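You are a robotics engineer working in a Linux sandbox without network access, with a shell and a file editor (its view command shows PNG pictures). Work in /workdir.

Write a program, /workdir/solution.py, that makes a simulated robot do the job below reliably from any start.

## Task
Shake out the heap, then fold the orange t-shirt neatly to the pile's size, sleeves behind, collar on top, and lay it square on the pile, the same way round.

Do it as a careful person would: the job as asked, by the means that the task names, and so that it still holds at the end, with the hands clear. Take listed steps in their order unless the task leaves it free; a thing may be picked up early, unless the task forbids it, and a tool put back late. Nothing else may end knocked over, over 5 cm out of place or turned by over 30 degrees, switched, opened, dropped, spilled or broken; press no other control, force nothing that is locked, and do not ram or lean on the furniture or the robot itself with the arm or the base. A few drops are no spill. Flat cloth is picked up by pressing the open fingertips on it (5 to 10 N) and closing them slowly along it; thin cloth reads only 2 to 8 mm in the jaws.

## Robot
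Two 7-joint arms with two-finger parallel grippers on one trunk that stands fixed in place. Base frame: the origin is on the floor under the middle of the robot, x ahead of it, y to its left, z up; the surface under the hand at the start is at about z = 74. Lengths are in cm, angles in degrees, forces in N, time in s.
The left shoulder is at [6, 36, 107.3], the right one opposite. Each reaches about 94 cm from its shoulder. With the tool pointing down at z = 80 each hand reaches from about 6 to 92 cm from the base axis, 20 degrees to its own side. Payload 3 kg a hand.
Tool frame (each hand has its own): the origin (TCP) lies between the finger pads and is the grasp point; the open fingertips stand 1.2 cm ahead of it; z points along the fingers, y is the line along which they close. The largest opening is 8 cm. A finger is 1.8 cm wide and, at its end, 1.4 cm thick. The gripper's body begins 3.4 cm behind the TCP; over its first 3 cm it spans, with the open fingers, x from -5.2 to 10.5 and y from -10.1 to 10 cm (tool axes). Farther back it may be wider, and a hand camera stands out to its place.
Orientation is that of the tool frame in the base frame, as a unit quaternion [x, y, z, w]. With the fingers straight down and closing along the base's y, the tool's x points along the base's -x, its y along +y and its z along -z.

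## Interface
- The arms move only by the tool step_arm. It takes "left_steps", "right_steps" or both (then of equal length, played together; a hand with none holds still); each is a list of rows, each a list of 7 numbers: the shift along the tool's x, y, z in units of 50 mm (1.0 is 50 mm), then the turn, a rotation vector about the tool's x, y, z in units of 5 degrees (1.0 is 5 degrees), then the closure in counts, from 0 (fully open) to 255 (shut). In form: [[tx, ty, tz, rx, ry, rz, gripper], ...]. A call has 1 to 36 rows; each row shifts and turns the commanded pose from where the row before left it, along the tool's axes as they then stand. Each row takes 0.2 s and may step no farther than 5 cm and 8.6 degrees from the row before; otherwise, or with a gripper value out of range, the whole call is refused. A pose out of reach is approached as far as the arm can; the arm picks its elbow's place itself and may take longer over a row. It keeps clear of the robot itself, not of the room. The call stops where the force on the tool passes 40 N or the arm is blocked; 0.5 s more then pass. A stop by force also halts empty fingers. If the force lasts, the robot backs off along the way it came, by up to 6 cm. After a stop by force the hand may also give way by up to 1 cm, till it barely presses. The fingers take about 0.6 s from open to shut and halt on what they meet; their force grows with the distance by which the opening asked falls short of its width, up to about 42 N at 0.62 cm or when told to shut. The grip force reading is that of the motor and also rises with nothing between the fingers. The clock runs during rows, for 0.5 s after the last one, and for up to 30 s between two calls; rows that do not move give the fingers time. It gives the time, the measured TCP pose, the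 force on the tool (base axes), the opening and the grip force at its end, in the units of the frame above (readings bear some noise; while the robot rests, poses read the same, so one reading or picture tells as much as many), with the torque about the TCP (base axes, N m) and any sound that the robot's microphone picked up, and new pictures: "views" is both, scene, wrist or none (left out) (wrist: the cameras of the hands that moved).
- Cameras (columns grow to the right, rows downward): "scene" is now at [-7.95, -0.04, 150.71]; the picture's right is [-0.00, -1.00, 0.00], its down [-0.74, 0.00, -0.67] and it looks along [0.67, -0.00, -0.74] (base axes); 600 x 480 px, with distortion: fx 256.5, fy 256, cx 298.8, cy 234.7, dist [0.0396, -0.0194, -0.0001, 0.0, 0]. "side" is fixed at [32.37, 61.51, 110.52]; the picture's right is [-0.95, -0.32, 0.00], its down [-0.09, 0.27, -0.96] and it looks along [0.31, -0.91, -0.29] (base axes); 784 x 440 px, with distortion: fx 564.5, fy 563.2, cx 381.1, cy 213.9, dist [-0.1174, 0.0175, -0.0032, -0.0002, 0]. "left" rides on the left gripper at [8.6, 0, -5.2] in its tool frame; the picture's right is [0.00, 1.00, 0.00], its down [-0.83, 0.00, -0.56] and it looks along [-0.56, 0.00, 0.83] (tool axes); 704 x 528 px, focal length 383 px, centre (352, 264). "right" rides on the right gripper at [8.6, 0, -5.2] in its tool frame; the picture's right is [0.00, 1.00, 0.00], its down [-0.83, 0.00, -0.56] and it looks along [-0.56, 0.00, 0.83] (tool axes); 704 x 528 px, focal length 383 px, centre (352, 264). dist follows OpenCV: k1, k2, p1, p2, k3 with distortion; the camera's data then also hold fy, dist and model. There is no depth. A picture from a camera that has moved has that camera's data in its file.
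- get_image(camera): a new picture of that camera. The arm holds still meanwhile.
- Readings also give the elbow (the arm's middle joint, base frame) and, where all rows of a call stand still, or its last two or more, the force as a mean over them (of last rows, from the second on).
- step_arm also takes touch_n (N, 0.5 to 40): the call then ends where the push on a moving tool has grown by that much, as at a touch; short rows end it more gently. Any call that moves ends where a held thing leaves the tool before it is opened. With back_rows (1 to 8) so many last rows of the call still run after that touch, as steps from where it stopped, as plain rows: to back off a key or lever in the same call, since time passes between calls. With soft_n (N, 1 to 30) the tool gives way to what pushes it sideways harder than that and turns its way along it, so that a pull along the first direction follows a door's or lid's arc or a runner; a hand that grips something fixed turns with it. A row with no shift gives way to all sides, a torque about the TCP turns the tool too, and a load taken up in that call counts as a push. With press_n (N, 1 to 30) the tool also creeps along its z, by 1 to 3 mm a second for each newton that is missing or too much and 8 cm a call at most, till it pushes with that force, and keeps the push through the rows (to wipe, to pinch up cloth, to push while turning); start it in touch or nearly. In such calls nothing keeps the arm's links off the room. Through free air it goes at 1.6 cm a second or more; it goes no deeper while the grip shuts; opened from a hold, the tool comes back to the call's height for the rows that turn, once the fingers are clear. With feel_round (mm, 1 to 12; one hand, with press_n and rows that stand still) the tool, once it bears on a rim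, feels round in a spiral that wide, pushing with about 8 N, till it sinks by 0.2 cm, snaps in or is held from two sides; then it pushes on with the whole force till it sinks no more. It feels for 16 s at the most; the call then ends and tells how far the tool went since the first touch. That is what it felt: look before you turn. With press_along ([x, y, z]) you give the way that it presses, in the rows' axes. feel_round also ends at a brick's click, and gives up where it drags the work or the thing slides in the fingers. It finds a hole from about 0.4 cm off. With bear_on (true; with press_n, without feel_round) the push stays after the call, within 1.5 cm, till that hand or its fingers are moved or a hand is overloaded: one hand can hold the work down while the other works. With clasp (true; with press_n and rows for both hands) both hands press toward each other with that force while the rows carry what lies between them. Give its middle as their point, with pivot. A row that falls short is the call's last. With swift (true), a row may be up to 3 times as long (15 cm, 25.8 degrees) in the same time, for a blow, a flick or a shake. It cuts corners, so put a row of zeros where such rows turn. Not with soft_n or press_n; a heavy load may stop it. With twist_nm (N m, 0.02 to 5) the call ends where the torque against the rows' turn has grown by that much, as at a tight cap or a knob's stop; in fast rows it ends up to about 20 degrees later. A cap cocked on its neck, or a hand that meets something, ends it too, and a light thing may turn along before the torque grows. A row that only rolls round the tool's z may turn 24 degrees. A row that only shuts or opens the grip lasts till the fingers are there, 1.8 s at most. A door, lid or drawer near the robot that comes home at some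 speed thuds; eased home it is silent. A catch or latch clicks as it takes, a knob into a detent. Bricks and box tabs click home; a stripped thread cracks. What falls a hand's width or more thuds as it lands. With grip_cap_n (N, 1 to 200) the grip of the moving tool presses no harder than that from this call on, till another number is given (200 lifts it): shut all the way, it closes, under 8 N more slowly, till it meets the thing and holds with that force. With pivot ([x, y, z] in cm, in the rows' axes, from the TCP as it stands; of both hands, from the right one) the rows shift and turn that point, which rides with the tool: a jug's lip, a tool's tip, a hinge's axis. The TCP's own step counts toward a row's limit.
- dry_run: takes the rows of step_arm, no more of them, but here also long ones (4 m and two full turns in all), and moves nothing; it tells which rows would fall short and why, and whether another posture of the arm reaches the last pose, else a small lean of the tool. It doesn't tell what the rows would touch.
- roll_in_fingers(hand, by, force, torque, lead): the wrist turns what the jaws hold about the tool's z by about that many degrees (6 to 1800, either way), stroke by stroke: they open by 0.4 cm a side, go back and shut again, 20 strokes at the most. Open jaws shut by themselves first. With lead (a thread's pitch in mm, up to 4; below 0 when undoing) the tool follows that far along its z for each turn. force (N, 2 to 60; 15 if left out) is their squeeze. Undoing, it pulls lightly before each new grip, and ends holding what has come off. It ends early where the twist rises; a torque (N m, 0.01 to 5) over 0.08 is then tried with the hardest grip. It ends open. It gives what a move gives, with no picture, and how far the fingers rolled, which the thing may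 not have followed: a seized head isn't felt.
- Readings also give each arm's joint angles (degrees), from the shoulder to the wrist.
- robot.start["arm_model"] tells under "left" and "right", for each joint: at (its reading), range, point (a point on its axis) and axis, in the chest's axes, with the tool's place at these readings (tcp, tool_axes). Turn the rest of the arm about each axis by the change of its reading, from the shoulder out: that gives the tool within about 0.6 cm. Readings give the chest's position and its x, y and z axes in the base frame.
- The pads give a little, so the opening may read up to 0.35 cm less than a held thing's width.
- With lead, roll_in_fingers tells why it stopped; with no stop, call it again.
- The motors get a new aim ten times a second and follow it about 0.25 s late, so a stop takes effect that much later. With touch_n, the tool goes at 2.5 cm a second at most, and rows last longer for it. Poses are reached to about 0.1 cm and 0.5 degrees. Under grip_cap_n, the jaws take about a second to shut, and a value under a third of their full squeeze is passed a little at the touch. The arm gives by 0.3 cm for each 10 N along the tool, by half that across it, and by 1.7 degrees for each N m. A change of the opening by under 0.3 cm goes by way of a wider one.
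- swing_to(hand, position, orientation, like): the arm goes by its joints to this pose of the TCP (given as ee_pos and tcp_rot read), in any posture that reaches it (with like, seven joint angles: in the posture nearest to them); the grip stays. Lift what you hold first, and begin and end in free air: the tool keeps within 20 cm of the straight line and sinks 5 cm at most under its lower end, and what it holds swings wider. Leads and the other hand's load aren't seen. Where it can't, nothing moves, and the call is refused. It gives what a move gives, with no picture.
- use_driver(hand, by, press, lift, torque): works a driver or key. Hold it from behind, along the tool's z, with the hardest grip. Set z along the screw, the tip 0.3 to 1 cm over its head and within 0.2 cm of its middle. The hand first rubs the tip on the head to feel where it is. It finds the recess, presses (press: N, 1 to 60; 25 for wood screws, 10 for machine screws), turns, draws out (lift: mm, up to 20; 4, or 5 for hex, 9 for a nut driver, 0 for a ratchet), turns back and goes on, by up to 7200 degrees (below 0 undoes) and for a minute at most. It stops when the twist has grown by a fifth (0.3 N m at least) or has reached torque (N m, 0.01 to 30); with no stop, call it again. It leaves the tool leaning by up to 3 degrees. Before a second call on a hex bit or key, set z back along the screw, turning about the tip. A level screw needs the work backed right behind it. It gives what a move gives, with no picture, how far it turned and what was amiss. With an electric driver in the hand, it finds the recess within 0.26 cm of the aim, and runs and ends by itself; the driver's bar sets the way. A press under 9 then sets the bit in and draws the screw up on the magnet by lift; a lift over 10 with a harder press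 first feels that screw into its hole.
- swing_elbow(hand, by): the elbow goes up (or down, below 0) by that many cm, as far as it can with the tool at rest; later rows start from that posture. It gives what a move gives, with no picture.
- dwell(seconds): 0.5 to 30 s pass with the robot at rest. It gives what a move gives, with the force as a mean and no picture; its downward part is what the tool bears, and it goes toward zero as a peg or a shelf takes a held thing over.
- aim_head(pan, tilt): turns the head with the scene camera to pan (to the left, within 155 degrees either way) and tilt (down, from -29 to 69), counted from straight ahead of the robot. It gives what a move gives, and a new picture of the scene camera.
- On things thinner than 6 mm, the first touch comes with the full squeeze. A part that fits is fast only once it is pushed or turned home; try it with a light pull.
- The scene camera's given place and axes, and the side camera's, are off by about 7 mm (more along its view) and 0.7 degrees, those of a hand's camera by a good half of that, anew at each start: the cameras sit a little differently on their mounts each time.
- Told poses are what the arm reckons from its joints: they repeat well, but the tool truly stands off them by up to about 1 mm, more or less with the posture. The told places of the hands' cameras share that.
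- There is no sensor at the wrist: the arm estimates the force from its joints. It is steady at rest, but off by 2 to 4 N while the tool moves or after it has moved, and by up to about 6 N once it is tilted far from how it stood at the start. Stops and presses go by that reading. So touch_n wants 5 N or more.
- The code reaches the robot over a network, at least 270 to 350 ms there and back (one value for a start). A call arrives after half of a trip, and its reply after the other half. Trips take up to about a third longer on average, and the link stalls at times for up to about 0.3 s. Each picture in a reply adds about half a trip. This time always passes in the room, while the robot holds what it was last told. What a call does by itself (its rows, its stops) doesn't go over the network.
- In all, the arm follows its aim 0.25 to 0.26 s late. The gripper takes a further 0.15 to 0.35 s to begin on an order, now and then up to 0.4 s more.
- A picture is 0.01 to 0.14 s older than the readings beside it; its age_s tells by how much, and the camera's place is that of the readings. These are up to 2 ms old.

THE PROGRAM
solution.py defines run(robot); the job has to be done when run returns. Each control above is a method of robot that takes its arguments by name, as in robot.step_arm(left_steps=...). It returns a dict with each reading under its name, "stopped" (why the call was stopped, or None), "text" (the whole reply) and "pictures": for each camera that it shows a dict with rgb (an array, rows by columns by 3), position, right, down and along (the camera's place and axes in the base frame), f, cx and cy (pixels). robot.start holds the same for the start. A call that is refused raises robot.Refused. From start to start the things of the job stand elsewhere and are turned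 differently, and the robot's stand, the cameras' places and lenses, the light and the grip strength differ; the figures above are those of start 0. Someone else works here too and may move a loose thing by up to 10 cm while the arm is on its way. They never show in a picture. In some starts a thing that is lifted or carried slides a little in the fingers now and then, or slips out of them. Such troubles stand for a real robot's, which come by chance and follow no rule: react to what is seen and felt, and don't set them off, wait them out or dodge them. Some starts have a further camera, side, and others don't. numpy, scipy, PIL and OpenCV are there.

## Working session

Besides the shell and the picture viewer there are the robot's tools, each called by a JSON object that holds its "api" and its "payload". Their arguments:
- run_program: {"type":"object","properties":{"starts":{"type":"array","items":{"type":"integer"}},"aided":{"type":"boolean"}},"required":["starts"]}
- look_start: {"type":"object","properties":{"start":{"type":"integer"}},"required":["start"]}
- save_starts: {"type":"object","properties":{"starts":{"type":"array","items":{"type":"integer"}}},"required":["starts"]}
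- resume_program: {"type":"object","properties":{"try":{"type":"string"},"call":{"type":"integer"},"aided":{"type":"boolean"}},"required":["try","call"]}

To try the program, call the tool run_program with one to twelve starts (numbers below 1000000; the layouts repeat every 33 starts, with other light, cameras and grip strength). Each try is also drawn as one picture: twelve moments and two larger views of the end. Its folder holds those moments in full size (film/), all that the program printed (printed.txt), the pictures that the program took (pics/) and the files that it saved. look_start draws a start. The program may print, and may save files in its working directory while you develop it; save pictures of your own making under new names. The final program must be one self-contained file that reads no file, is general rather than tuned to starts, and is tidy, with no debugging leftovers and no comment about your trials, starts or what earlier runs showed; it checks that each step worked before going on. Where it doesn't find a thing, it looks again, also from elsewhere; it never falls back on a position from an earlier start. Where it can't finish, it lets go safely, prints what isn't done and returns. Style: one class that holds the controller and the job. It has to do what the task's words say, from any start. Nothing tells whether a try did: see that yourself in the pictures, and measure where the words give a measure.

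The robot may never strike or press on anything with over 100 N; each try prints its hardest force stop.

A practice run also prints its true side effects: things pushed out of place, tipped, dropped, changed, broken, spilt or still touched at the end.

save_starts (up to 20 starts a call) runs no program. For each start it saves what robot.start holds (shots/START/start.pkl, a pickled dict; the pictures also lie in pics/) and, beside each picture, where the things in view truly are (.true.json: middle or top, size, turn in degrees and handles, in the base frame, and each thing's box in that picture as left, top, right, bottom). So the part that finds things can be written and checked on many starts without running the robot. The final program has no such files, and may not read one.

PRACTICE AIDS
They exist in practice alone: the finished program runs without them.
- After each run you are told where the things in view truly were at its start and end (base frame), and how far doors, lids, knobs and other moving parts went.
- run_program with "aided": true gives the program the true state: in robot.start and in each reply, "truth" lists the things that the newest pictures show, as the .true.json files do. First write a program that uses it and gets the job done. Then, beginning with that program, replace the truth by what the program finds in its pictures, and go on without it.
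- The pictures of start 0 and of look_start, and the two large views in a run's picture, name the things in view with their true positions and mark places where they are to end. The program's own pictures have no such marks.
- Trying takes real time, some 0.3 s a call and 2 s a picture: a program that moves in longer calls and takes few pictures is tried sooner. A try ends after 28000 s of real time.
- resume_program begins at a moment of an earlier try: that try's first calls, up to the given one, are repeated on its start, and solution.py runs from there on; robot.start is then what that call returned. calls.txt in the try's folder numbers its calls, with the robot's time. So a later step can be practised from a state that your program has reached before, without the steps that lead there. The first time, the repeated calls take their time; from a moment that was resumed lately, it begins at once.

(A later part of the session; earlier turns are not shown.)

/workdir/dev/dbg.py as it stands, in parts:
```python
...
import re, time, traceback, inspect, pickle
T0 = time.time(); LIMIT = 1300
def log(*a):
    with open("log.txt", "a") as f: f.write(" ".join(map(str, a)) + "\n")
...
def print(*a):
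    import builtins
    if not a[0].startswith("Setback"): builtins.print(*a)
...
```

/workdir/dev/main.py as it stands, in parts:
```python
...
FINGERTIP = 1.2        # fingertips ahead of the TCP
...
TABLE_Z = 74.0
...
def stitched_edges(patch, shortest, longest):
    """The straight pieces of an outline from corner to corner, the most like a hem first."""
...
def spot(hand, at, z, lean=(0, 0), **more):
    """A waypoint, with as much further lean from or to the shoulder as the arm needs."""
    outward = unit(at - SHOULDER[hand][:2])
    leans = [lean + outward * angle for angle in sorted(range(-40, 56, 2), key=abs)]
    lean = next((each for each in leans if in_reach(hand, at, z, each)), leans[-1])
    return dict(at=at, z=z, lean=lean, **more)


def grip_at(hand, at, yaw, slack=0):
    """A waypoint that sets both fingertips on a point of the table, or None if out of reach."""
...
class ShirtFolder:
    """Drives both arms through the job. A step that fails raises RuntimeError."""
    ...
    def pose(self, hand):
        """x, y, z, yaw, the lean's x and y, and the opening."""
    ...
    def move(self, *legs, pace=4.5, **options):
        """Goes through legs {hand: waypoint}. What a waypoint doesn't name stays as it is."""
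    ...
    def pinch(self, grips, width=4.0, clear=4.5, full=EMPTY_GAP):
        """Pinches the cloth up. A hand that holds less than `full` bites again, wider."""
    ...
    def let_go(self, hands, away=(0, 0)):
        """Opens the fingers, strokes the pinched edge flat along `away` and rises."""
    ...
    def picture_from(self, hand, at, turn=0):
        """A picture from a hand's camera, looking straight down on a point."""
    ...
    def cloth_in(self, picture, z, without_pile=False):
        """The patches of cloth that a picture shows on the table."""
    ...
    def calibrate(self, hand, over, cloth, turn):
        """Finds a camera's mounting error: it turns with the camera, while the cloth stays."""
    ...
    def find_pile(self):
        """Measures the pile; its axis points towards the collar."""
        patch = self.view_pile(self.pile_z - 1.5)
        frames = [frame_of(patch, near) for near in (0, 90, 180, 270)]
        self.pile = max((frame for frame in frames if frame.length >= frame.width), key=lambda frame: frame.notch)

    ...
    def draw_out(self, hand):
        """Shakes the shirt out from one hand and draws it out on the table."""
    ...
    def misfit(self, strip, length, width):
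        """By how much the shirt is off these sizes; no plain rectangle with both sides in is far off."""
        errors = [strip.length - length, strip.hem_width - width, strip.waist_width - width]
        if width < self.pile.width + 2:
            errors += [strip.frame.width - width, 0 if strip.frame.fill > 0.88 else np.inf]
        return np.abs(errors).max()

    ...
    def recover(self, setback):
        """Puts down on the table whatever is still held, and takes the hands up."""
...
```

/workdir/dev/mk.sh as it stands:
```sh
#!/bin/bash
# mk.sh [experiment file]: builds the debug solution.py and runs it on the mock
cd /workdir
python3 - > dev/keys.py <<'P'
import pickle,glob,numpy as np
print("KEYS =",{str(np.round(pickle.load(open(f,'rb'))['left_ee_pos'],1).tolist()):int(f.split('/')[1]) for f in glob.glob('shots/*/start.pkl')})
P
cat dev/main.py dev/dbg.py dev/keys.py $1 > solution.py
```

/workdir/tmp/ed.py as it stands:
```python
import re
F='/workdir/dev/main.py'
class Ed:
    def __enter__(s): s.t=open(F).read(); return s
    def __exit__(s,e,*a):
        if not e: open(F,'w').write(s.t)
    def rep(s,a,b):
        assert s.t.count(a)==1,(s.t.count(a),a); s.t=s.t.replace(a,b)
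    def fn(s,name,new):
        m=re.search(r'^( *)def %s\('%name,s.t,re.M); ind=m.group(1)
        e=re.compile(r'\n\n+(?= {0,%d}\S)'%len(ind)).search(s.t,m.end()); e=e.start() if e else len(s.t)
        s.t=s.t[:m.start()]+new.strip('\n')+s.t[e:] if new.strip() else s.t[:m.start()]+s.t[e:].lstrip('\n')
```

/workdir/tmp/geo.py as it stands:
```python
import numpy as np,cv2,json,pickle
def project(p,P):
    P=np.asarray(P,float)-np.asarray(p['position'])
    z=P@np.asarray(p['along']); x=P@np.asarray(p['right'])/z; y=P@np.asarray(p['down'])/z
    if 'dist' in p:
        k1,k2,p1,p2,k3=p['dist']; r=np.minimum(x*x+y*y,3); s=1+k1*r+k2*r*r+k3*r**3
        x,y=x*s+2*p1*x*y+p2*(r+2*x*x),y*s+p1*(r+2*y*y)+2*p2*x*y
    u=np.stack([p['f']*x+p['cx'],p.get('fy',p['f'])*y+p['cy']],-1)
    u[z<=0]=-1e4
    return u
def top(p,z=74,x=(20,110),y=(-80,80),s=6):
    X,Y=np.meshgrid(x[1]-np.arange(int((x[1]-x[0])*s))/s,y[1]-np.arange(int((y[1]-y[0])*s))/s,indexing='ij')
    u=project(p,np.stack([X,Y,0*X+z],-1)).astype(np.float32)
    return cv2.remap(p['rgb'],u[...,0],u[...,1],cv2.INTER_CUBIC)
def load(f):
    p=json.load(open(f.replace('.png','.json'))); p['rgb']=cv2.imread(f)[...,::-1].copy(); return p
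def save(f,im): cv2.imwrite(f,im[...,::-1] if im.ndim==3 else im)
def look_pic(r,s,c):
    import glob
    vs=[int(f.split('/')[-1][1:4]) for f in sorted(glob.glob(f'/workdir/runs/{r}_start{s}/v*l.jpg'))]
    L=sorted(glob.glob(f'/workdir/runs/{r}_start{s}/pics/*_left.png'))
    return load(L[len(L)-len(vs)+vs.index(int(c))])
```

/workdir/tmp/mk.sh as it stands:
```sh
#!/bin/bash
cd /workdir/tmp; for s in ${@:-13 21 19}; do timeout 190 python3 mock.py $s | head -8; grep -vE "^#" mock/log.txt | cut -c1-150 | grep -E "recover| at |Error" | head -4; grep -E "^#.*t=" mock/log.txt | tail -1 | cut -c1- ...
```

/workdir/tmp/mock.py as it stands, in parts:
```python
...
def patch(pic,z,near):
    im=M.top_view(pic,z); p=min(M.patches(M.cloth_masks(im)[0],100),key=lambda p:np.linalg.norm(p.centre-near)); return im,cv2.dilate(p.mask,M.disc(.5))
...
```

View /workdir/tmp/m.png

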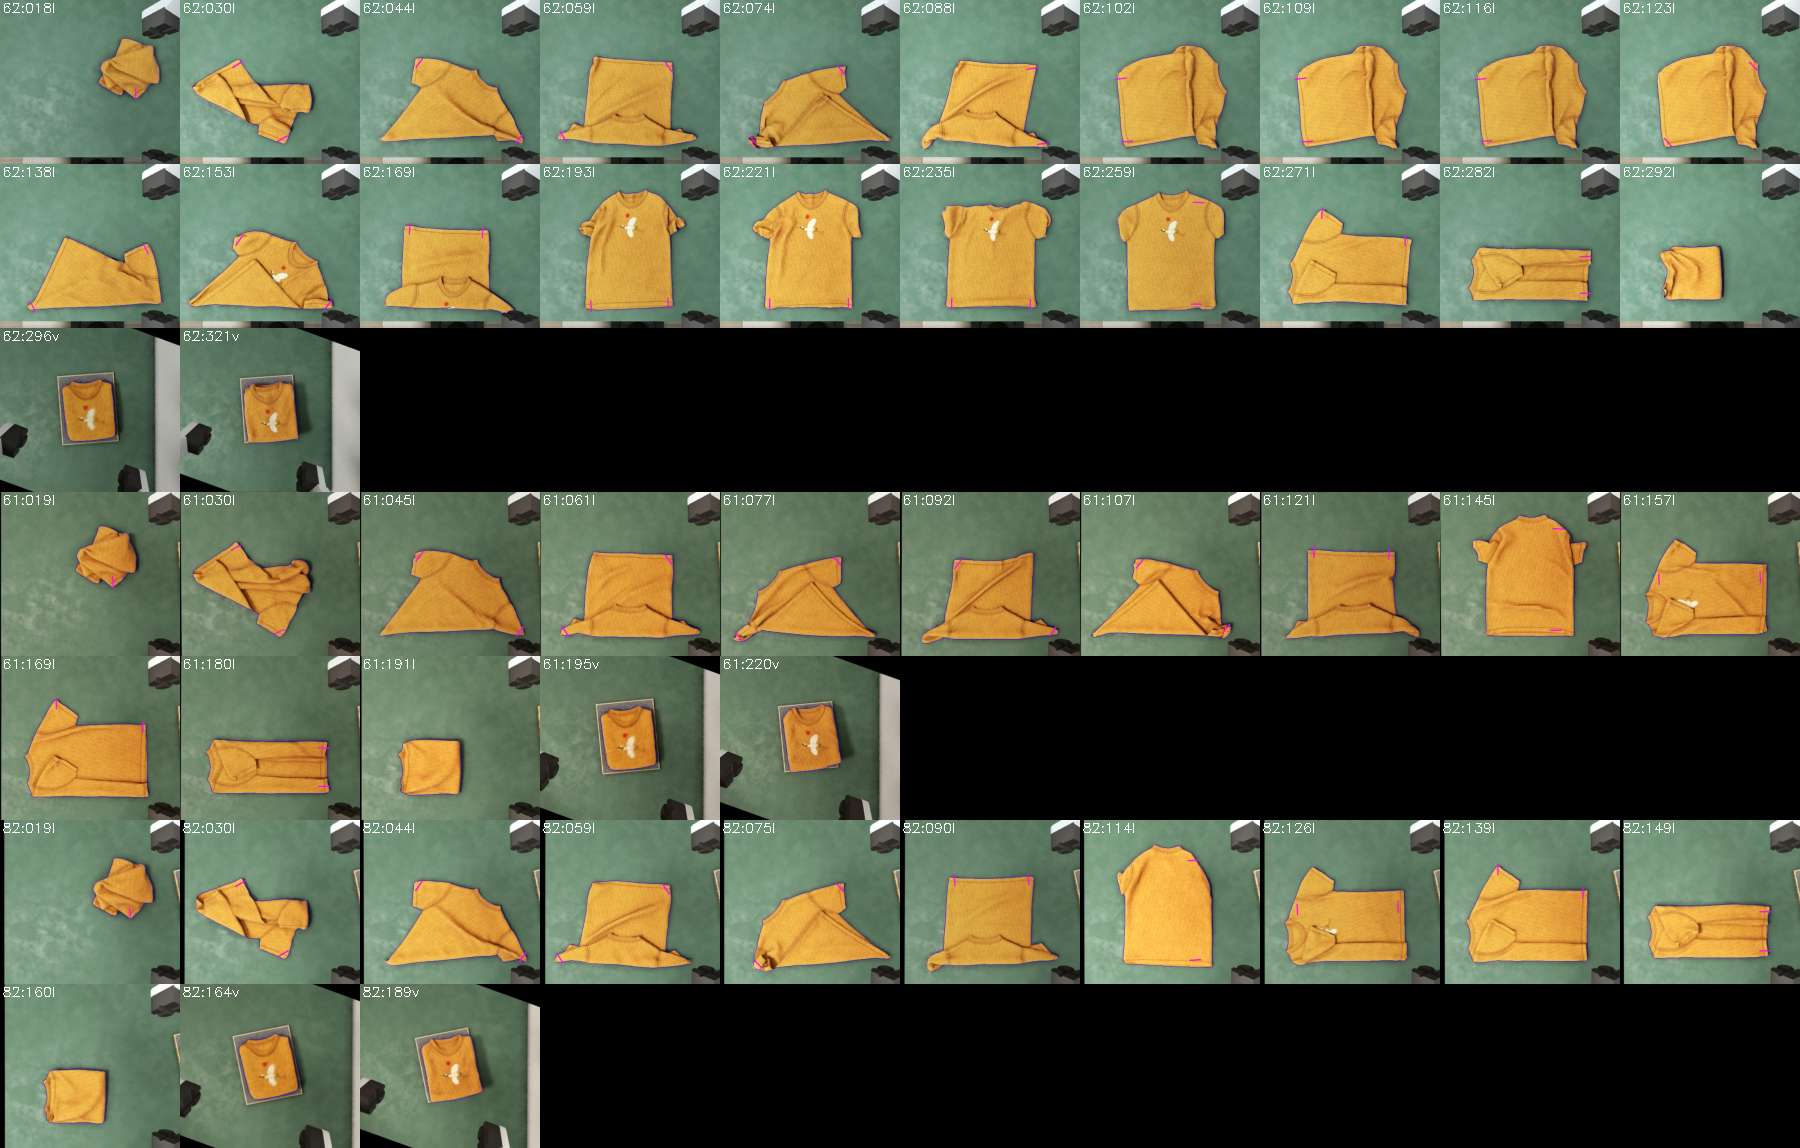

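View /workdir/runs/032_start65/film.png

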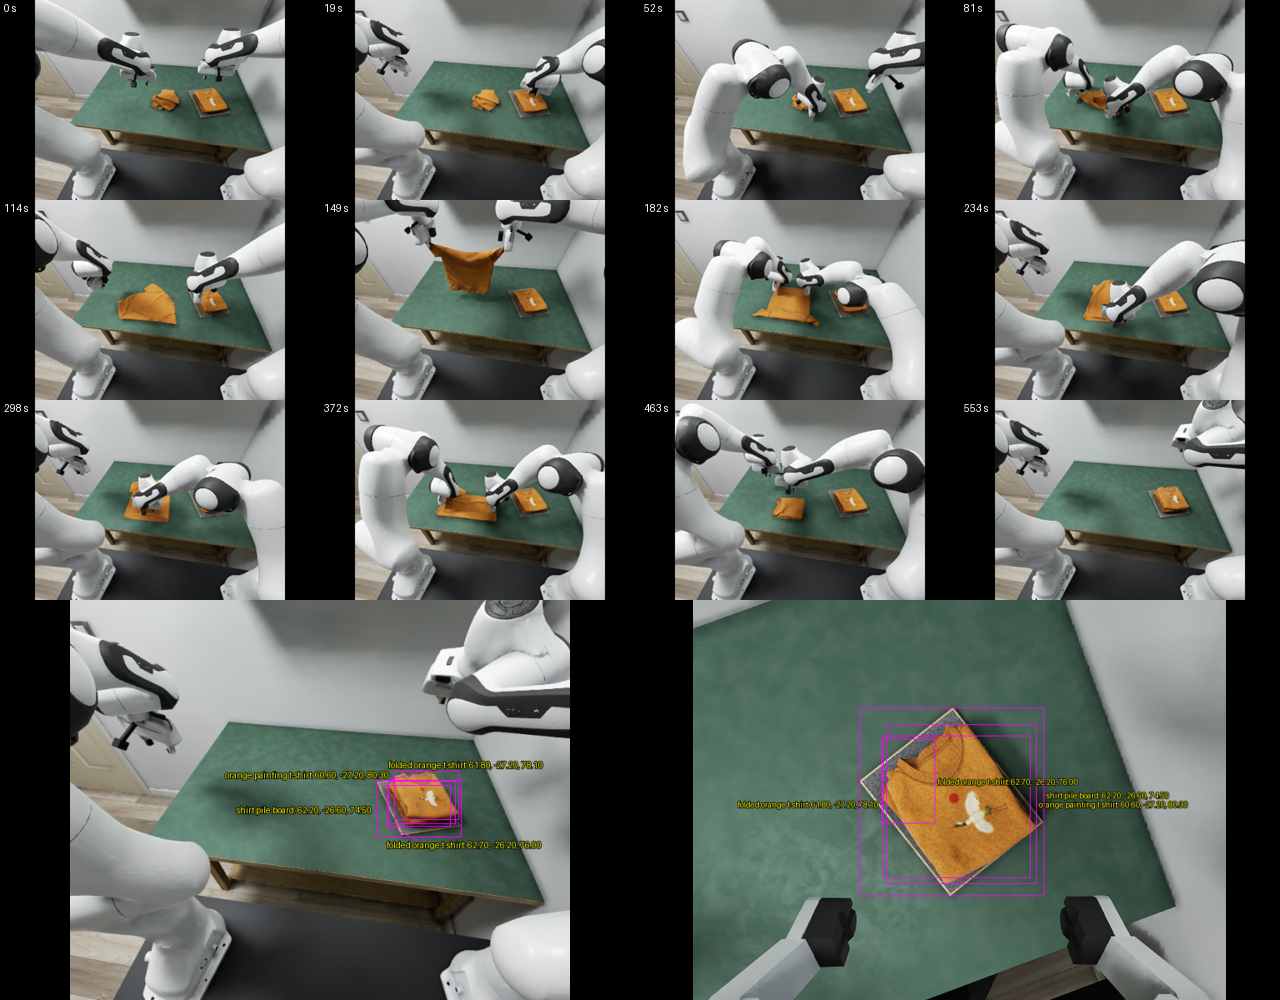

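```bash
cd /workdir && cat > tmp/lk.py <<'E'
import sys,glob,re,ast,numpy as np
sys.path[:0]=['/workdir/dev','/workdir/tmp']
from geo import *
from main import *
def looks(r,s):
    """call number -> (folder, picture) of each picture of the left camera"""
    d=f'/workdir/runs/{r}_start{s}'; L=open(d+'/log.txt').read(); st=ast.literal_eval(re.findall(r'  state (.*)',L)[1])
    f=ShirtFolder(SimpleNamespace(start={})); f.table=np.array(st['table']); f.pile=SimpleNamespace(**{k:np.array(v) if isinstance(v,list) else v for k,v in st['pile'].items()}); f.pile_z=st['pile_z']
    return f,dict(zip(map(int,re.findall(r"#(\d+) get_image \{'camera': 'left'",L)),sorted(glob.glob(d+'/pics/*_left.png'))[1:]))
def shirt(r,s,c):
    f,P=looks(r,s); return f,f.cloth_in(load(P[c]),74.5,True)[0]
if __name__=='__main__':
    for a in sys.argv[1:]:
        r,s,c=a.split(':'); f,p=shirt(r,s,int(c)); W=f.pile.width
        print(a,'W%.1f'%W,[(round(e.length,1),round(e.score,2),[(t.at.round().tolist(),round(t.share,2)) for t in e.ends]) for e in stitched_edges(p,1.2*W,2.05*W)[:2]])
E
python3 tmp/lk.py 032:62:59 032:62:88 032:62:102 032:61:61 032:61:92 032:82:59 031:47:60 032:62:169 032:61:121 032:82:90 | sed 's/np.float[0-9]*//g'; grep -A0 "= area" runs/032_start62/log.txt | tail -4 | cut -c1-220; sed -n '/^#221 /,/^#235 /p' runs/032_start62/log.txt | cut -c1-170 | grep -v truth
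```

```text
032:62:59 W19.1 [((28.5), (0.98), [([69.0, -9.0], (0.34)), ([71.0, 19.0], (0.33))])]
032:62:88 W19.1 [((28.4), (1.0), [([68.0, -11.0], (0.31)), ([69.0, 17.0], (0.4))]), ((34.5), (0.09), [([69.0, 17.0], (0.4)), ([37.0, 30.0], (0.29))])]
032:62:102 W19.1 [((27.1), (0.74), [([65.0, 25.0], (0.43)), ([38.0, 22.0], (0.35))]), ((26.8), (0.42), [([38.0, 22.0], (0.35)), ([39.0, -5.0], (0.39))])]
032:61:61 W19.7 [((28.4), (1.0), [([67.0, -7.0], (0.34)), ([68.0, 22.0], (0.35))])]
032:61:92 W19.7 [((28.8), (1.0), [([68.0, -7.0], (0.32)), ([65.0, 22.0], (0.35))]), ((32.2), (-0.38), [([65.0, 22.0], (0.35)), ([35.0, 34.0], (0.32))])]
032:82:59 W19.6 [((28.4), (0.84), [([66.0, -2.0], (0.36)), ([67.0, 27.0], (0.37))])]
031:47:60 W19.7 [((29.0), (0.98), [([70.0, 6.0], (0.35)), ([72.0, 35.0], (0.35))]), ((33.0), (-0.53), [([38.0, -3.0], (0.29)), ([70.0, 6.0], (0.35))])]
032:62:169 W19.1 [((30.0), (1.0), [([67.0, -8.0], (0.35)), ([69.0, 22.0], (0.34))]), ((30.0), (-0.24), [([69.0, 22.0], (0.34)), ([40.0, 30.0], (0.33))])]
032:61:121 W19.7 [((31.4), (1.0), [([68.0, -8.0], (0.33)), ([69.0, 24.0], (0.32))])]
032:82:90 W19.6 [((31.0), (1.0), [([69.0, -3.0], (0.33)), ([69.0, 28.0], (0.33))]), ((35.0), (-0.25), [([69.0, 28.0], (0.33)), ([34.0, 35.0], (0.33))])]
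--
  = area 1261 hem True {'origin': [38.69, 7.25], 'axes': [[0.99, -0.16], [-0.16, -0.99]], 'length': 41.24, 'collar': 0.0, 'hem_width': 32.3, 'flaw': 4.75, 'face_up': 1.0}
--
  = area 1393 hem True {'origin': [38.17, 5.73], 'axes': [[1.0, -0.02], [-0.02, -1.0]], 'length': 44.0, 'collar': 0.0, 'hem_width': 32.0, 'flaw': 1.45, 'face_up': 1.0}
#221 get_image {'camera': 'left'}
  = area 1318 hem True {'origin': [39.0, 6.74], 'axes': [[1.0, -0.04], [-0.04, -1.0]], 'length': 43.43, 'collar': 0.0, 'hem_width': 31.66, 'flaw': 2.33, 'face_up': 1.0}
  > pinch [{'left': {'at': [40.37, 20.75], 'yaw': -89.7, 'lean': [-0.04, 8.0]}, 'right': {'at': [40.52, -8.02], 'yaw': 90.3, 'lean': [0.04, -8.0]}}] {}
#222 [2430s t=664.3] touch | l [40.5, 20.8, 78.5] F[-1, 2, 0] g3.94/0 e[18, 26, 136] | r [40.4, -8.1, 78.4] F[1, 1, 0] g3.99/0 e[23, -28, 134] 
#223 [2435s t=667.1] touch | l [40.5, 20.8, 75.6] F[0, 3, 2] g3.94/0 e[20, 24, 134] | r [40.4, -8.1, 75.6] F[-1, 1, 1] g4.0/0 e[25, -27, 132] STOP row 10 (left hand): the
#224 [2446s t=670.5] close | l [40.6, 20.8, 75.5] F[0, 2, 7] g0.39/25 e[20, 24, 134] | r [40.5, -8.1, 75.6] F[1, 0, 6] g0.39/24 e[25, -27, 132] 
#225 [2451s t=672.2] close | l [40.5, 20.8, 75.6] F[2, 0, 2] g0.39/24 e[20, 24, 134] | r [40.4, -8.1, 75.6] F[0, -1, 3] g0.39/24 e[25, -27, 132] 
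#226 [2464s t=675.7] lift | l [57.8, 20.4, 119.2] F[-1, -1, -1] g0.39/24 e[12, 36, 139] | r [58.1, -8.7, 119.2] F[1, -1, -1] g0.39/24 e[16, -32, 138] 
#227 [2470s t=677.6] shake_out | l [57.8, 22.1, 119.2] F[-1, -1, 1] g0.39/24 e[12, 36, 139] | r [58.0, -10.3, 119.1] F[0, 3, -1] g0.39/24 e[15, -32, 138] STOP row 3 (righ
#228 [2474s t=678.6] shake_out | l [58.0, 21.5, 119.2] F[0, 2, 1] g0.39/24 e[12, 36, 139] | r [58.1, -9.6, 119.3] F[0, 2, -2] g0.39/24 e[16, -32, 138] 
#229 [2486s t=682.0] shake | l [58.0, 21.6, 119.2] F[-2, -1, 1] g0.39/24 e[12, 36, 139] | r [58.0, -9.5, 119.2] F[0, 3, -1] g0.39/24 e[16, -32, 138] 
#230 [2503s t=687.1] lay_down | l [41.6, 21.5, 76.6] F[0, 0, 1] g0.39/24 e[22, 24, 133] | r [41.6, -9.6, 76.6] F[-1, 2, -1] g0.37/24 e[23, -25, 133] 
#231 [2513s t=692.0] let_go | l [51.8, 31.6, 91.9] F[0, 1, 1] g1.98/0 e[14, 34, 139] | r [51.7, -19.7, 91.9] F[0, 1, -1] g1.97/0 e[15, -33, 138] 
#232 [2515s t=694.7] swing | r [50.1, -47.8, 102.0] F[0, 1, 0] g1.97/0 e[7, -36, 140] 
#233 [2516s t=697.1] picture_from | l [51.7, 31.5, 92.0] F[-1, 0, -1] g7.99/0 e[14, 34, 139] 
#234 [2517s t=700.5] swing | l [57.0, 0.8, 118.0] F[-1, 3, 4] g7.99/0 e[20, 18, 131] 
#235 get_image {'camera': 'left'}
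```

```bash
cd /workdir && cat > tmp/t16.py <<'E'
from lk import *
from multiprocessing import Pool
def one(d):
    r,s=d.split('/')[-1].split('_start'); L=open(d+'/log.txt').read(); out=[]
    try: f,P=looks(r,s)
    except Exception: return out
    for c,t in re.findall(r"#(\d+) get_image \{'camera': 'left'\}\n +truth (.*)\n  = area",L):
        T=np.array(ast.literal_eval(t)['own_corners'])[:2,:2]
        p=f.cloth_in(load(P[int(c)]),74.5,True)[0]; W=f.pile.width
        E=stitched_edges(p,1.4*W,2.05*W)
        if E and E[0].score>.55 and E[0].length<1.6*W:
            e=E[0]; out.append((round(e.length/W,2),round(float(e.score),2),[round(float(np.linalg.norm(T-t.at,axis=1).min()),1) for t in e.ends],f'{r}:{s}:{c}'))
    return out
with Pool(8) as p:
    for o in sorted(sum(p.map(one,[d for r in('027','028','031','032') for d in glob.glob(f'/workdir/runs/{r}_start*')]),[])): print(*o)
E
cd tmp && timeout 550 python3 t16.py
```

```text
1.4 0.72 [2.0, 0.6] 032:62:109
1.41 0.9 [2.2, 2.3] 027:24:183
1.42 0.72 [2.0, 0.6] 032:62:123
1.42 0.74 [2.0, 0.6] 032:62:102
1.43 1.0 [5.3, 0.2] 028:24:46
1.44 1.0 [0.2, 2.7] 032:61:61
1.45 0.84 [0.1, 2.5] 032:82:59
1.45 1.0 [1.9, 1.3] 031:49:277
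1.46 1.0 [0.2, 0.2] 032:61:92
1.47 0.68 [0.5, 1.1] 027:3:84
1.47 0.92 [2.8, 1.6] 031:39:225
1.47 0.93 [0.2, 0.7] 031:45:83
1.47 0.98 [1.7, 1.0] 031:47:60
1.48 1.0 [0.4, 0.9] 031:60:59
1.49 0.98 [0.3, 0.6] 032:62:59
1.49 1.0 [0.4, 0.6] 032:62:88
1.5 0.98 [2.1, 1.7] 028:21:135
1.51 0.99 [0.4, 2.7] 028:7:58
1.51 1.0 [1.0, 1.3] 028:21:45
1.53 0.81 [0.3, 1.0] 028:5:72
1.54 0.92 [0.3, 0.7] 032:62:138
1.54 0.99 [1.0, 0.2] 031:45:233
1.54 0.99 [1.7, 1.0] 027:24:199
1.54 1.0 [1.9, 0.4] 028:24:61
1.55 0.89 [1.8, 3.3] 031:39:279
1.55 0.93 [0.6, 1.3] 031:53:85
1.55 0.96 [2.1, 0.6] 031:45:285
1.55 1.0 [1.2, 1.5] 027:11:225
1.56 0.7 [0.9, 0.8] 031:60:112
1.56 0.98 [1.0, 0.5] 031:45:240
1.56 0.98 [1.1, 0.4] 031:45:226
1.56 0.99 [1.0, 0.5] 031:45:247
1.57 0.82 [0.9, 1.1] 031:47:115
1.57 0.95 [1.7, 0.3] 027:11:201
1.57 1.0 [0.1, 1.0] 028:7:88
1.57 1.0 [0.3, 0.1] 032:62:169
1.57 1.0 [0.7, 0.5] 028:1:123
1.57 1.0 [0.7, 1.8] 028:21:165
1.57 1.0 [1.3, 1.0] 031:51:59
1.57 1.0 [1.5, 0.7] 031:47:91
1.58 0.87 [1.8, 1.3] 027:24:229
1.58 0.96 [5.7, 4.5] 031:47:133
1.58 1.0 [0.2, 0.3] 028:11:91
1.58 1.0 [0.2, 1.1] 031:45:169
1.58 1.0 [0.6, 0.2] 027:4:60
1.58 1.0 [0.8, 1.0] 028:3:62
1.58 1.0 [0.9, 0.4] 027:11:74
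1.59 0.76 [4.7, 5.7] 031:47:157
1.59 0.9 [1.0, 0.5] 028:5:96
1.59 0.92 [6.2, 6.6] 028:11:220
1.59 0.97 [0.3, 1.3] 027:7:58
1.59 1.0 [0.1, 0.2] 032:61:121
1.59 1.0 [0.3, 0.8] 031:53:61
1.59 1.0 [0.4, 0.8] 028:0:91
1.59 1.0 [0.5, 1.0] 027:21:173
1.59 1.0 [0.6, 1.5] 032:82:90
1.59 1.0 [0.6, 1.8] 032:81:59
1.59 1.0 [1.3, 0.9] 028:1:75
1.6 0.89 [1.5, 1.2] 027:24:84
1.6 0.95 [0.9, 1.6] 028:1:99
1.6 1.0 [0.1, 0.3] 027:0:59
1.6 1.0 [0.7, 1.1] 031:55:59
```

```bash
cd /workdir && for d in runs/03[12]_start*; do python3 - $d <<'E'
import sys,re,ast,numpy as np
L=open(sys.argv[1]+'/log.txt').read().split('> pinch')[0]
N=np.array([ast.literal_eval(t)['neck'] for t in re.findall(r'truth (.*)',L)]); print(sys.argv[1][-2:],len(N),np.ptp(N,axis=0).max().round(1),end=' | ')
E
done; echo; grep -c "left the tool" runs/03[12]_start*/log.txt | grep -v ":0"; grep -h "left the tool" runs/03[12]_start*/log.txt | cut -c1-220 | head; grep -B3 -A6 "joint 6" runs/032_start64/log.txt | cut -c1-200 | head -12; grep -B12 "] fold_second_side" runs/032_start64/log.txt | grep pinch
```

```text
39 7 0.0 | 42 7 0.0 | 43 7 0.0 | 45 7 0.0 | 47 7 0.0 | 49 7 0.0 | 51 7 0.0 | 53 7 0.0 | 55 7 0.0 | 56 7 0.0 | 58 7 0.0 | 60 7 0.0 | 59 7 0.0 | 61 7 0.0 | 62 7 0.0 | 63 7 0.0 | 64 7 0.0 | 65 7 0.0 | 70 7 0.0 | 80 7 0.0 | 81 7 0.0 | 82 7 0.0 | 83 7 0.0 | 85 7 0.0 | 
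#124 [1455s t=365.6] close | r [62.9, 1.2, 75.6] F[-1, 1, 2] g0.31/40 e[32, -21, 121] 
#125 [1483s t=369.6] fold_second_side | l [47.1, 32.7, 77.1] F[2, 1, -2] g0.26/20 e[25, 23, 130] | r [54.4, 1.3, 77.2] F[0, -1, -1] g0.31/40 e[24, -17, 127] 
#126 [1502s t=372.4] let_go | l [43.2, 32.7, 77.4] F[2, -1, -3] g1.97/0 e[24, 23, 131] | r [49.9, 1.3, 77.5] F[0, 1, 1] g2.02/0 e[22, -17, 129] 
    NOTE left hand out of reach, approached as far as the arm can: row 7 (row 7: joint 6 at its end (1 is at the shoulder); short by 0.6 cm and 0.0 degrees)
  > recover ['a hand did not get to its place'] {}
    at ['fold_to', 'fold_second_side', 'let_go', 'move'] | ['left hand out of reach, approached as far as the arm can: row 7 (row 7: joint 6 at its end (1 is at the shoulder); short by 0.6 cm and 0.0 
#127 [1521s t=376.3] let_go | r [59.9, 1.3, 92.0] F[-2, 1, 0] g2.02/0 e[25, -25, 131] 
#128 [1532s t=380.2] let_go | l [53.3, 32.7, 92.0] F[1, 1, -4] g1.97/0 e[15, 30, 138] 
#129 [1533s t=382.4] swing | r [50.0, -29.1, 102.1] F[-1, 2, 0] g2.02/0 e[6, -36, 140] 
#130 [1534s t=384.2] picture_from | l [53.3, 32.7, 92.0] F[0, 1, -2] g7.99/0 e[15, 30, 138] 
#131 [1536s t=386.9] swing | l [57.0, 11.8, 118.0] F[-1, 2, -2] g7.99/0 e[17, 26, 136] 
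#132 get_image {'camera': 'left'}
  > pinch [{'left': {'at': [72.17, 32.4], 'yaw': -90.42, 'lean': [0.06, 8.0]}, 'right': {'at': [62.99, 1.26], 'yaw': 89.58, 'lean': [-0.06, -8.0]}}] {}
```

```bash
cd /workdir/tmp && cat > e8.py <<'E'
from ed import Ed
with Ed() as e:
    e.rep('edge.length > 1.55 * folded_width','edge.length > 1.47 * folded_width')
    e.rep('strip.length + 1.8, 2.3, 3.2)','strip.length + 2.4, 2.9, 3.6)')
    e.rep('''        self.move({"right": dict(at=self.pile.centre, z=TABLE_Z + 10, lean=(0, 0), opening=3.0)})
        self.move({"right": dict(z=TABLE_Z + 2)}, pace=0.25, touch_n=6)
        self.pile_z = self.pose("right")[2] - FINGERTIP
        self.move({"right": dict(by=(0, 0, 4))})
        self.find_pile()
        self.calibrate("left", np.array([56, max(heap.centre[1], 5)]), heap.centre, -90)
''','''        self.feel_pile()
        self.calibrate("left", np.array([56, max(heap.centre[1], 5)]), heap.centre, -90)

    def feel_pile(self):
        """Feels the pile's height, and then measures the pile at that height."""
        touched = self.pile.centre
        self.move({"right": dict(at=touched, z=TABLE_Z + 10, lean=(0, 0), opening=3.0)})
        self.move({"right": dict(z=TABLE_Z + 2)}, pace=0.25, touch_n=6)
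        self.pile_z = self.pose("right")[2] - FINGERTIP
        self.move({"right": dict(by=(0, 0, 4))})
        self.find_pile()
        if np.linalg.norm(self.pile.centre - touched) > 6:
            raise RuntimeError("the pile is not where the fingers felt for it")
''')
    e.rep('"""Finds the table, the heap and the pile, and feels how high the pile is."""','"""Finds the table, the heap and the pile, and calibrates the hands\' cameras on them."""')
    e.rep('''        self.pile = max((frame for frame in frames if''','''        if frames[0].fill < 0.85:
            raise RuntimeError("the pile's outline is not clear")
        self.pile = max((frame for frame in frames if''')
    e.rep('if shirt.area > 150:','if shirt.area > 0.5 * self.pile.area:')
    e.fn('fetch','''
    def fetch(self):
        """Brings the shirt back from close by the pile, or else from its top."""
        beside = self.cloth_in(self.picture_from("right", self.pile.centre), TABLE_Z + 1, without_pile=True)
        for at in [patch.centre for patch in beside] + [self.pile.centre - 4 * self.pile.axis]:
            try:
                self.pinch({"right": grip_at("right", at, 160, 60)}, width=6, clear=13)
                break
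            except RuntimeError as setback:
                self.recover(setback)
        else:
            raise RuntimeError("the shirt is not to be found")
        self.draw_out("right")
        self.find_pile()
''')
    e.rep('''            misfit = self.misfit(strip, length, width)
            centred = abs(strip.collar - self.pile.width / 2) < 1.3 + 0.1 * lifts
            if misfit < 2.2 and centred and not face_up:''','''            misfit, off_centre = self.misfit(strip, length, width), abs(strip.collar - self.pile.width / 2)
            if misfit < 2.2 and off_centre < 1.3 + 0.1 * lifts and not face_up:''')
    e.rep('if misfit > 3.8:','if max(misfit, off_centre) > 3.8:')
    e.rep('''                with suppress(RuntimeError):
                    self.move(*[{hand: spot(hand, pose[:2] + shift''','''                with suppress(RuntimeError, self.robot.Refused):
                    self.move(*[{hand: spot(hand, pose[:2] + shift''')
    e.rep('''            with suppress(RuntimeError):
                self.let_go([hand])''','''            with suppress(RuntimeError, self.robot.Refused):
                self.let_go([hand])''')
E
python3 e8.py; cd ..; grep -h "= area" runs/03[012]_start*/log.txt runs/028_start*/log.txt | awk '{print $3}' | sort -n | head -8 | xargs; awk 'length>118{print FILENAME": "FNR": "length}' dev/main.py; sed -i 's/LIMIT = 1300/LIMIT = 1800/' dev/dbg.py; dev/mk.sh; tmp/mk.sh 13 | head -3
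```

```text
276 306 317 318 321 322 322 323
EXC TimeoutError('sim limit')
  > recover ['the shirt does not lie square on the pile'] {}
    at ['run', 'square_up'] | []
```

{"api": "run_program", "payload": {"starts": [99,100,101,102,104,105,106,107,108,109,110,111], "aided": false}}

```text
start 99: the program ran to its end; ended at 640 s after 213 calls; force stops 0; side effects: none; picture: runs/033_start99/film.png
truly, at the start (base frame, cm): orange painting t-shirt middle [63.2, 6.9, 76.2], its own corners (two of the hem, then the upper outer ends) [[58.2, 4.5, 74.3], [63.6, 7.5, 74.2], [66.6, 0.8, 74.1], [58.5, 18.3, 74.2]], the middle of its top edge [67.7, 10.5, 74.2], 22% lying open; folded orange t-shirt middle [63.5, -30.5, 78.1], turned -83.0 degrees; folded orange t-shirt middle [64.6, -29.6, 76.0], turned -86.0 degrees; shirt pile board middle [63.9, -30.0, 74.5], turned -85.0 degrees
truly, at the end (base frame, cm): orange painting t-shirt middle [62.0, -30.4, 80.4], its own corners (two of the hem, then the upper outer ends) [[70.2, -25.8, 79.8], [73.7, -33.9, 80.0], [64.0, -24.9, 80.7], [64.7, -34.2, 80.2]], the middle of its top edge [73.9, -28.7, 79.3], 28% lying open; folded orange t-shirt middle [63.5, -30.5, 78.1], turned -83.0 degrees; folded orange t-shirt middle [64.6, -29.6, 76.0], turned -86.0 degrees; shirt pile board middle [63.9, -30.0, 74.5], turned -85.0 degrees

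start 100: the program ran to its end; ended at 485 s after 160 calls; force stops 0; side effects: none; picture: runs/033_start100/film.png
truly, at the start (base frame, cm): orange painting t-shirt middle [60.0, 1.5, 76.2], its own corners (two of the hem, then the upper outer ends) [[55.0, -1.0, 74.3], [60.4, 2.1, 74.2], [63.5, -4.6, 74.1], [55.2, 12.9, 74.2]], the middle of its top edge [64.5, 5.2, 74.2], 22% lying open; folded orange t-shirt middle [57.4, -38.6, 78.1], turned -75.0 degrees; folded orange t-shirt middle [58.4, -37.3, 76.0], turned -78.0 degrees; shirt pile board middle [57.8, -38.0, 74.5], turned -77.0 degrees
truly, at the end (base frame, cm): orange painting t-shirt middle [55.9, -38.5, 80.4], its own corners (two of the hem, then the upper outer ends) [[64.0, -33.0, 79.6], [67.2, -41.5, 80.2], [58.3, -32.3, 81.5], [59.2, -43.3, 80.0]], the middle of its top edge [67.6, -34.6, 79.3], 28% lying open; folded orange t-shirt middle [57.4, -38.5, 78.1], turned -75.0 degrees; folded orange t-shirt middle [58.4, -37.3, 76.0], turned -78.0 degrees; shirt pile board middle [57.8, -38.0, 74.5], turned -77.0 degrees

start 101: the program ran to its end; ended at 544 s after 183 calls; force stops 0; side effects: none; picture: runs/033_start101/film.png
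truly, at the start (base frame, cm): orange painting t-shirt middle [58.7, -0.4, 76.2], its own corners (two of the hem, then the upper outer ends) [[53.8, -2.9, 74.3], [59.1, 0.2, 74.2], [62.2, -6.5, 74.1], [53.9, 10.9, 74.2]], the middle of its top edge [63.2, 3.3, 74.2], 22% lying open; folded orange t-shirt middle [55.5, -26.2, 78.1], turned -107.0 degrees; folded orange t-shirt middle [56.5, -26.1, 76.0], turned -110.0 degrees; shirt pile board middle [56.2, -26.0, 74.5], turned -108.0 degrees
truly, at the end (base frame, cm): orange painting t-shirt middle [54.5, -25.6, 80.4], its own corners (two of the hem, then the upper outer ends) [[65.1, -25.5, 80.0], [62.1, -31.8, 79.7], [60.0, -21.3, 81.1], [55.4, -30.7, 80.1]], the middle of its top edge [66.2, -29.9, 79.3], 28% lying open; folded orange t-shirt middle [55.5, -26.2, 78.1], turned -107.0 degrees; folded orange t-shirt middle [56.5, -26.1, 76.0], turned -110.0 degrees; shirt pile board middle [56.2, -25.9, 74.5], turned -108.0 degrees

start 102: the program ran to its end; ended at 414 s after 138 calls; force stops 0; side effects: none; picture: runs/033_start102/film.png
truly, at the start (base frame, cm): orange painting t-shirt middle [64.0, -0.1, 76.2], its own corners (two of the hem, then the upper outer ends) [[59.4, -3.1, 74.3], [64.3, 0.6, 74.2], [68.1, -5.7, 74.1], [58.0, 10.7, 74.2]], the middle of its top edge [68.1, 4.1, 74.2], 22% lying open; folded orange t-shirt middle [59.7, -27.4, 78.1], turned -69.0 degrees; folded orange t-shirt middle [60.5, -26.6, 76.0], turned -72.0 degrees; shirt pile board middle [60.0, -26.8, 74.5], turned -70.0 degrees
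truly, at the end (base frame, cm): orange painting t-shirt middle [58.6, -27.8, 80.4], its own corners (two of the hem, then the upper outer ends) [[66.1, -19.3, 79.6], [67.6, -29.0, 79.5], [60.3, -22.1, 80.6], [61.9, -30.1, 80.1]], the middle of its top edge [69.8, -23.5, 80.0], 29% lying open; folded orange t-shirt middle [59.7, -27.4, 78.1], turned -69.0 degrees; folded orange t-shirt middle [60.5, -26.6, 76.0], turned -72.0 degrees; shirt pile board middle [60.0, -26.8, 74.5], turned -70.0 degrees

start 104: the program ran to its end; ended at 483 s after 159 calls; force stops 1, the hardest at 40 N; side effects: none; picture: runs/033_start104/film.png
truly, at the start (base frame, cm): orange painting t-shirt middle [63.1, -0.5, 76.2], its own corners (two of the hem, then the upper outer ends) [[58.2, -3.1, 74.3], [63.5, 0.1, 74.2], [66.8, -6.5, 74.1], [58.1, 10.7, 74.2]], the middle of its top edge [67.5, 3.3, 74.2], 22% lying open; folded orange t-shirt middle [58.1, -31.9, 78.1], turned -94.0 degrees; folded orange t-shirt middle [59.1, -32.0, 76.0], turned -96.0 degrees; shirt pile board middle [58.6, -31.5, 74.5], turned -95.0 degrees
truly, at the end (base frame, cm): orange painting t-shirt middle [56.3, -30.6, 80.5], its own corners (two of the hem, then the upper outer ends) [[63.9, -27.3, 79.4], [66.4, -33.7, 80.4], [59.8, -25.1, 81.8], [59.9, -35.1, 79.7]], the middle of its top edge [68.7, -31.0, 79.3], 27% lying open; folded orange t-shirt middle [58.1, -31.9, 78.1], turned -94.0 degrees; folded orange t-shirt middle [59.1, -32.0, 76.0], turned -96.0 degrees; shirt pile board middle [58.6, -31.5, 74.5], turned -95.0 degrees

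start 105: the program ran to its end; ended at 505 s after 165 calls; force stops 0; side effects: none; picture: runs/033_start105/film.png
truly, at the start (base frame, cm): orange painting t-shirt middle [69.1, 10.4, 76.2], its own corners (two of the hem, then the upper outer ends) [[63.8, 8.9, 74.3], [69.6, 10.9, 74.2], [71.4, 3.7, 74.1], [66.6, 22.4, 74.2]], the middle of its top edge [74.2, 13.1, 74.2], 22% lying open; folded orange t-shirt middle [68.0, -22.7, 78.1], turned -60.0 degrees; folded orange t-shirt middle [68.6, -22.2, 76.0], turned -63.0 degrees; shirt pile board middle [68.2, -22.0, 74.5], turned -61.0 degrees
truly, at the end (base frame, cm): orange painting t-shirt middle [66.3, -23.1, 80.5], its own corners (two of the hem, then the upper outer ends) [[72.2, -17.5, 79.9], [76.3, -20.7, 79.3], [67.2, -16.0, 80.9], [70.0, -25.7, 80.0]], the middle of its top edge [76.6, -17.1, 79.3], 27% lying open; folded orange t-shirt middle [68.0, -22.7, 78.1], turned -60.0 degrees; folded orange t-shirt middle [68.5, -22.2, 76.0], turned -63.0 degrees; shirt pile board middle [68.2, -22.0, 74.5], turned -61.0 degrees

start 106: the program ran to its end; ended at 507 s after 160 calls; force stops 1, the hardest at 40 N; side effects: none; picture: runs/033_start106/film.png
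truly, at the start (base frame, cm): orange painting t-shirt middle [70.6, -18.7, 76.2], its own corners (two of the hem, then the upper outer ends) [[65.4, -20.7, 74.3], [71.1, -18.2, 74.2], [73.5, -25.1, 74.1], [67.0, -6.9, 74.2]], the middle of its top edge [75.4, -15.5, 74.2], 22% lying open; folded orange t-shirt middle [68.1, -48.8, 78.1], turned -61.0 degrees; folded orange t-shirt middle [68.7, -48.4, 76.0], turned -63.0 degrees; shirt pile board middle [68.3, -48.2, 74.5], turned -62.0 degrees
truly, at the end (base frame, cm): orange painting t-shirt middle [66.5, -49.5, 80.3], its own corners (two of the hem, then the upper outer ends) [[72.8, -43.0, 79.9], [77.4, -48.0, 79.3], [65.7, -42.7, 81.3], [71.1, -53.0, 80.1]], the middle of its top edge [76.8, -43.3, 79.3], 27% lying open; folded orange t-shirt middle [68.1, -48.8, 78.1], turned -61.0 degrees; folded orange t-shirt middle [68.7, -48.4, 76.0], turned -63.0 degrees; shirt pile board middle [68.3, -48.2, 74.5], turned -62.0 degrees

start 107: the program ran to its end; ended at 500 s after 169 calls; force stops 0; side effects: none; picture: runs/033_start107/film.png
truly, at the start (base frame, cm): orange painting t-shirt middle [66.5, 10.2, 76.2], its own corners (two of the hem, then the upper outer ends) [[61.9, 7.2, 74.3], [66.8, 10.9, 74.2], [70.6, 4.6, 74.1], [60.5, 21.0, 74.2]], the middle of its top edge [70.6, 14.4, 74.2], 22% lying open; folded orange t-shirt middle [62.7, -26.6, 78.1], turned -75.0 degrees; folded orange t-shirt middle [63.7, -25.4, 76.0], turned -78.0 degrees; shirt pile board middle [63.1, -26.0, 74.5], turned -76.0 degrees
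truly, at the end (base frame, cm): orange painting t-shirt middle [60.7, -26.7, 80.4], its own corners (two of the hem, then the upper outer ends) [[68.4, -19.2, 79.5], [72.1, -27.8, 79.6], [62.1, -20.4, 81.2], [65.2, -29.5, 80.0]], the middle of its top edge [72.1, -24.0, 79.3], 28% lying open; folded orange t-shirt middle [62.7, -26.6, 78.1], turned -75.0 degrees; folded orange t-shirt middle [63.7, -25.4, 76.0], turned -78.0 degrees; shirt pile board middle [63.1, -26.0, 74.5], turned -76.0 degrees

start 108: the program ran to its end; ended at 391 s after 132 calls; force stops 0; side effects: none; picture: runs/033_start108/film.png
truly, at the start (base frame, cm): orange painting t-shirt middle [58.0, 10.5, 76.2], its own corners (two of the hem, then the upper outer ends) [[53.4, 7.4, 74.3], [58.3, 11.2, 74.2], [62.2, 4.9, 74.1], [51.9, 21.2, 74.2]], the middle of its top edge [62.0, 14.7, 74.2], 22% lying open; folded orange t-shirt middle [59.3, -26.7, 78.1], turned -94.0 degrees; folded orange t-shirt middle [60.3, -26.8, 76.0], turned -97.0 degrees; shirt pile board middle [59.9, -26.3, 74.5], turned -96.0 degrees
truly, at the end (base frame, cm): orange painting t-shirt middle [58.3, -26.5, 80.3], its own corners (two of the hem, then the upper outer ends) [[69.0, -23.7, 79.7], [67.4, -30.5, 80.0], [63.2, -23.0, 80.6], [59.2, -31.8, 80.0]], the middle of its top edge [69.3, -26.9, 79.5], 28% lying open; folded orange t-shirt middle [59.3, -26.7, 78.1], turned -94.0 degrees; folded orange t-shirt middle [60.3, -26.8, 76.0], turned -97.0 degrees; shirt pile board middle [59.9, -26.3, 74.5], turned -96.0 degrees

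start 109: the program ran to its end; ended at 507 s after 170 calls; force stops 0; side effects: none; picture: runs/033_start109/film.png
truly, at the start (base frame, cm): orange painting t-shirt middle [63.5, 4.1, 76.2], its own corners (two of the hem, then the upper outer ends) [[58.4, 2.0, 74.3], [64.0, 4.7, 74.2], [66.6, -2.2, 74.1], [59.6, 15.8, 74.2]], the middle of its top edge [68.2, 7.4, 74.2], 22% lying open; folded orange t-shirt middle [64.6, -27.5, 78.1], turned -90.0 degrees; folded orange t-shirt middle [65.6, -27.2, 76.0], turned -93.0 degrees; shirt pile board middle [65.1, -27.0, 74.5], turned -91.0 degrees
truly, at the end (base frame, cm): orange painting t-shirt middle [63.8, -27.3, 80.3], its own corners (two of the hem, then the upper outer ends) [[74.8, -21.2, 80.6], [74.5, -31.0, 80.0], [66.0, -22.5, 80.6], [63.9, -30.5, 79.9]], the middle of its top edge [74.5, -27.0, 79.3], 28% lying open; folded orange t-shirt middle [64.6, -27.4, 78.1], turned -90.0 degrees; folded orange t-shirt middle [65.6, -27.2, 76.0], turned -93.0 degrees; shirt pile board middle [65.1, -27.0, 74.5], turned -91.0 degrees

start 110: the program ran to its end; ended at 502 s after 171 calls; force stops 2, the hardest at 40 N; side effects: none; picture: runs/033_start110/film.png
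truly, at the start (base frame, cm): orange painting t-shirt middle [56.2, -0.5, 76.2], its own corners (two of the hem, then the upper outer ends) [[51.1, -2.6, 74.3], [56.7, 0.0, 74.2], [59.2, -6.8, 74.1], [52.4, 11.2, 74.2]], the middle of its top edge [61.0, 2.8, 74.2], 22% lying open; folded orange t-shirt middle [59.0, -26.1, 78.1], turned -107.0 degrees; folded orange t-shirt middle [59.9, -26.0, 76.0], turned -110.0 degrees; shirt pile board middle [59.6, -25.8, 74.5], turned -108.0 degrees
truly, at the end (base frame, cm): orange painting t-shirt middle [58.3, -25.9, 80.3], its own corners (two of the hem, then the upper outer ends) [[69.5, -24.6, 79.7], [65.6, -33.2, 79.8], [64.4, -22.5, 80.6], [57.2, -31.2, 80.0]], the middle of its top edge [69.6, -29.3, 80.3], 28% lying open; folded orange t-shirt middle [59.0, -26.1, 78.1], turned -107.0 degrees; folded orange t-shirt middle [59.9, -26.0, 76.0], turned -110.0 degrees; shirt pile board middle [59.6, -25.8, 74.5], turned -108.0 degrees

start 111: the program ran to its end; ended at 688 s after 226 calls; force stops 1, the hardest at 40 N; side effects: none; picture: runs/033_start111/film.png
truly, at the start (base frame, cm): orange painting t-shirt middle [66.7, 10.1, 76.2], its own corners (two of the hem, then the upper outer ends) [[61.5, 8.1, 74.3], [67.1, 10.6, 74.2], [69.5, 3.7, 74.1], [63.1, 21.9, 74.2]], the middle of its top edge [71.5, 13.3, 74.2], 22% lying open; folded orange t-shirt middle [64.3, -22.3, 78.1], turned -77.0 degrees; folded orange t-shirt middle [65.3, -21.1, 76.0], turned -79.0 degrees; shirt pile board middle [64.7, -21.7, 74.5], turned -78.0 degrees
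truly, at the end (base frame, cm): orange painting t-shirt middle [62.3, -22.3, 80.3], its own corners (two of the hem, then the upper outer ends) [[69.8, -15.0, 79.8], [72.6, -22.4, 79.4], [64.4, -15.3, 81.5], [64.8, -26.9, 80.0]], the middle of its top edge [74.0, -18.4, 79.3], 28% lying open; folded orange t-shirt middle [64.3, -22.3, 78.1], turned -77.0 degrees; folded orange t-shirt middle [65.3, -21.0, 76.0], turned -79.0 degrees; shirt pile board middle [64.7, -21.7, 74.5], turned -78.0 degrees
```

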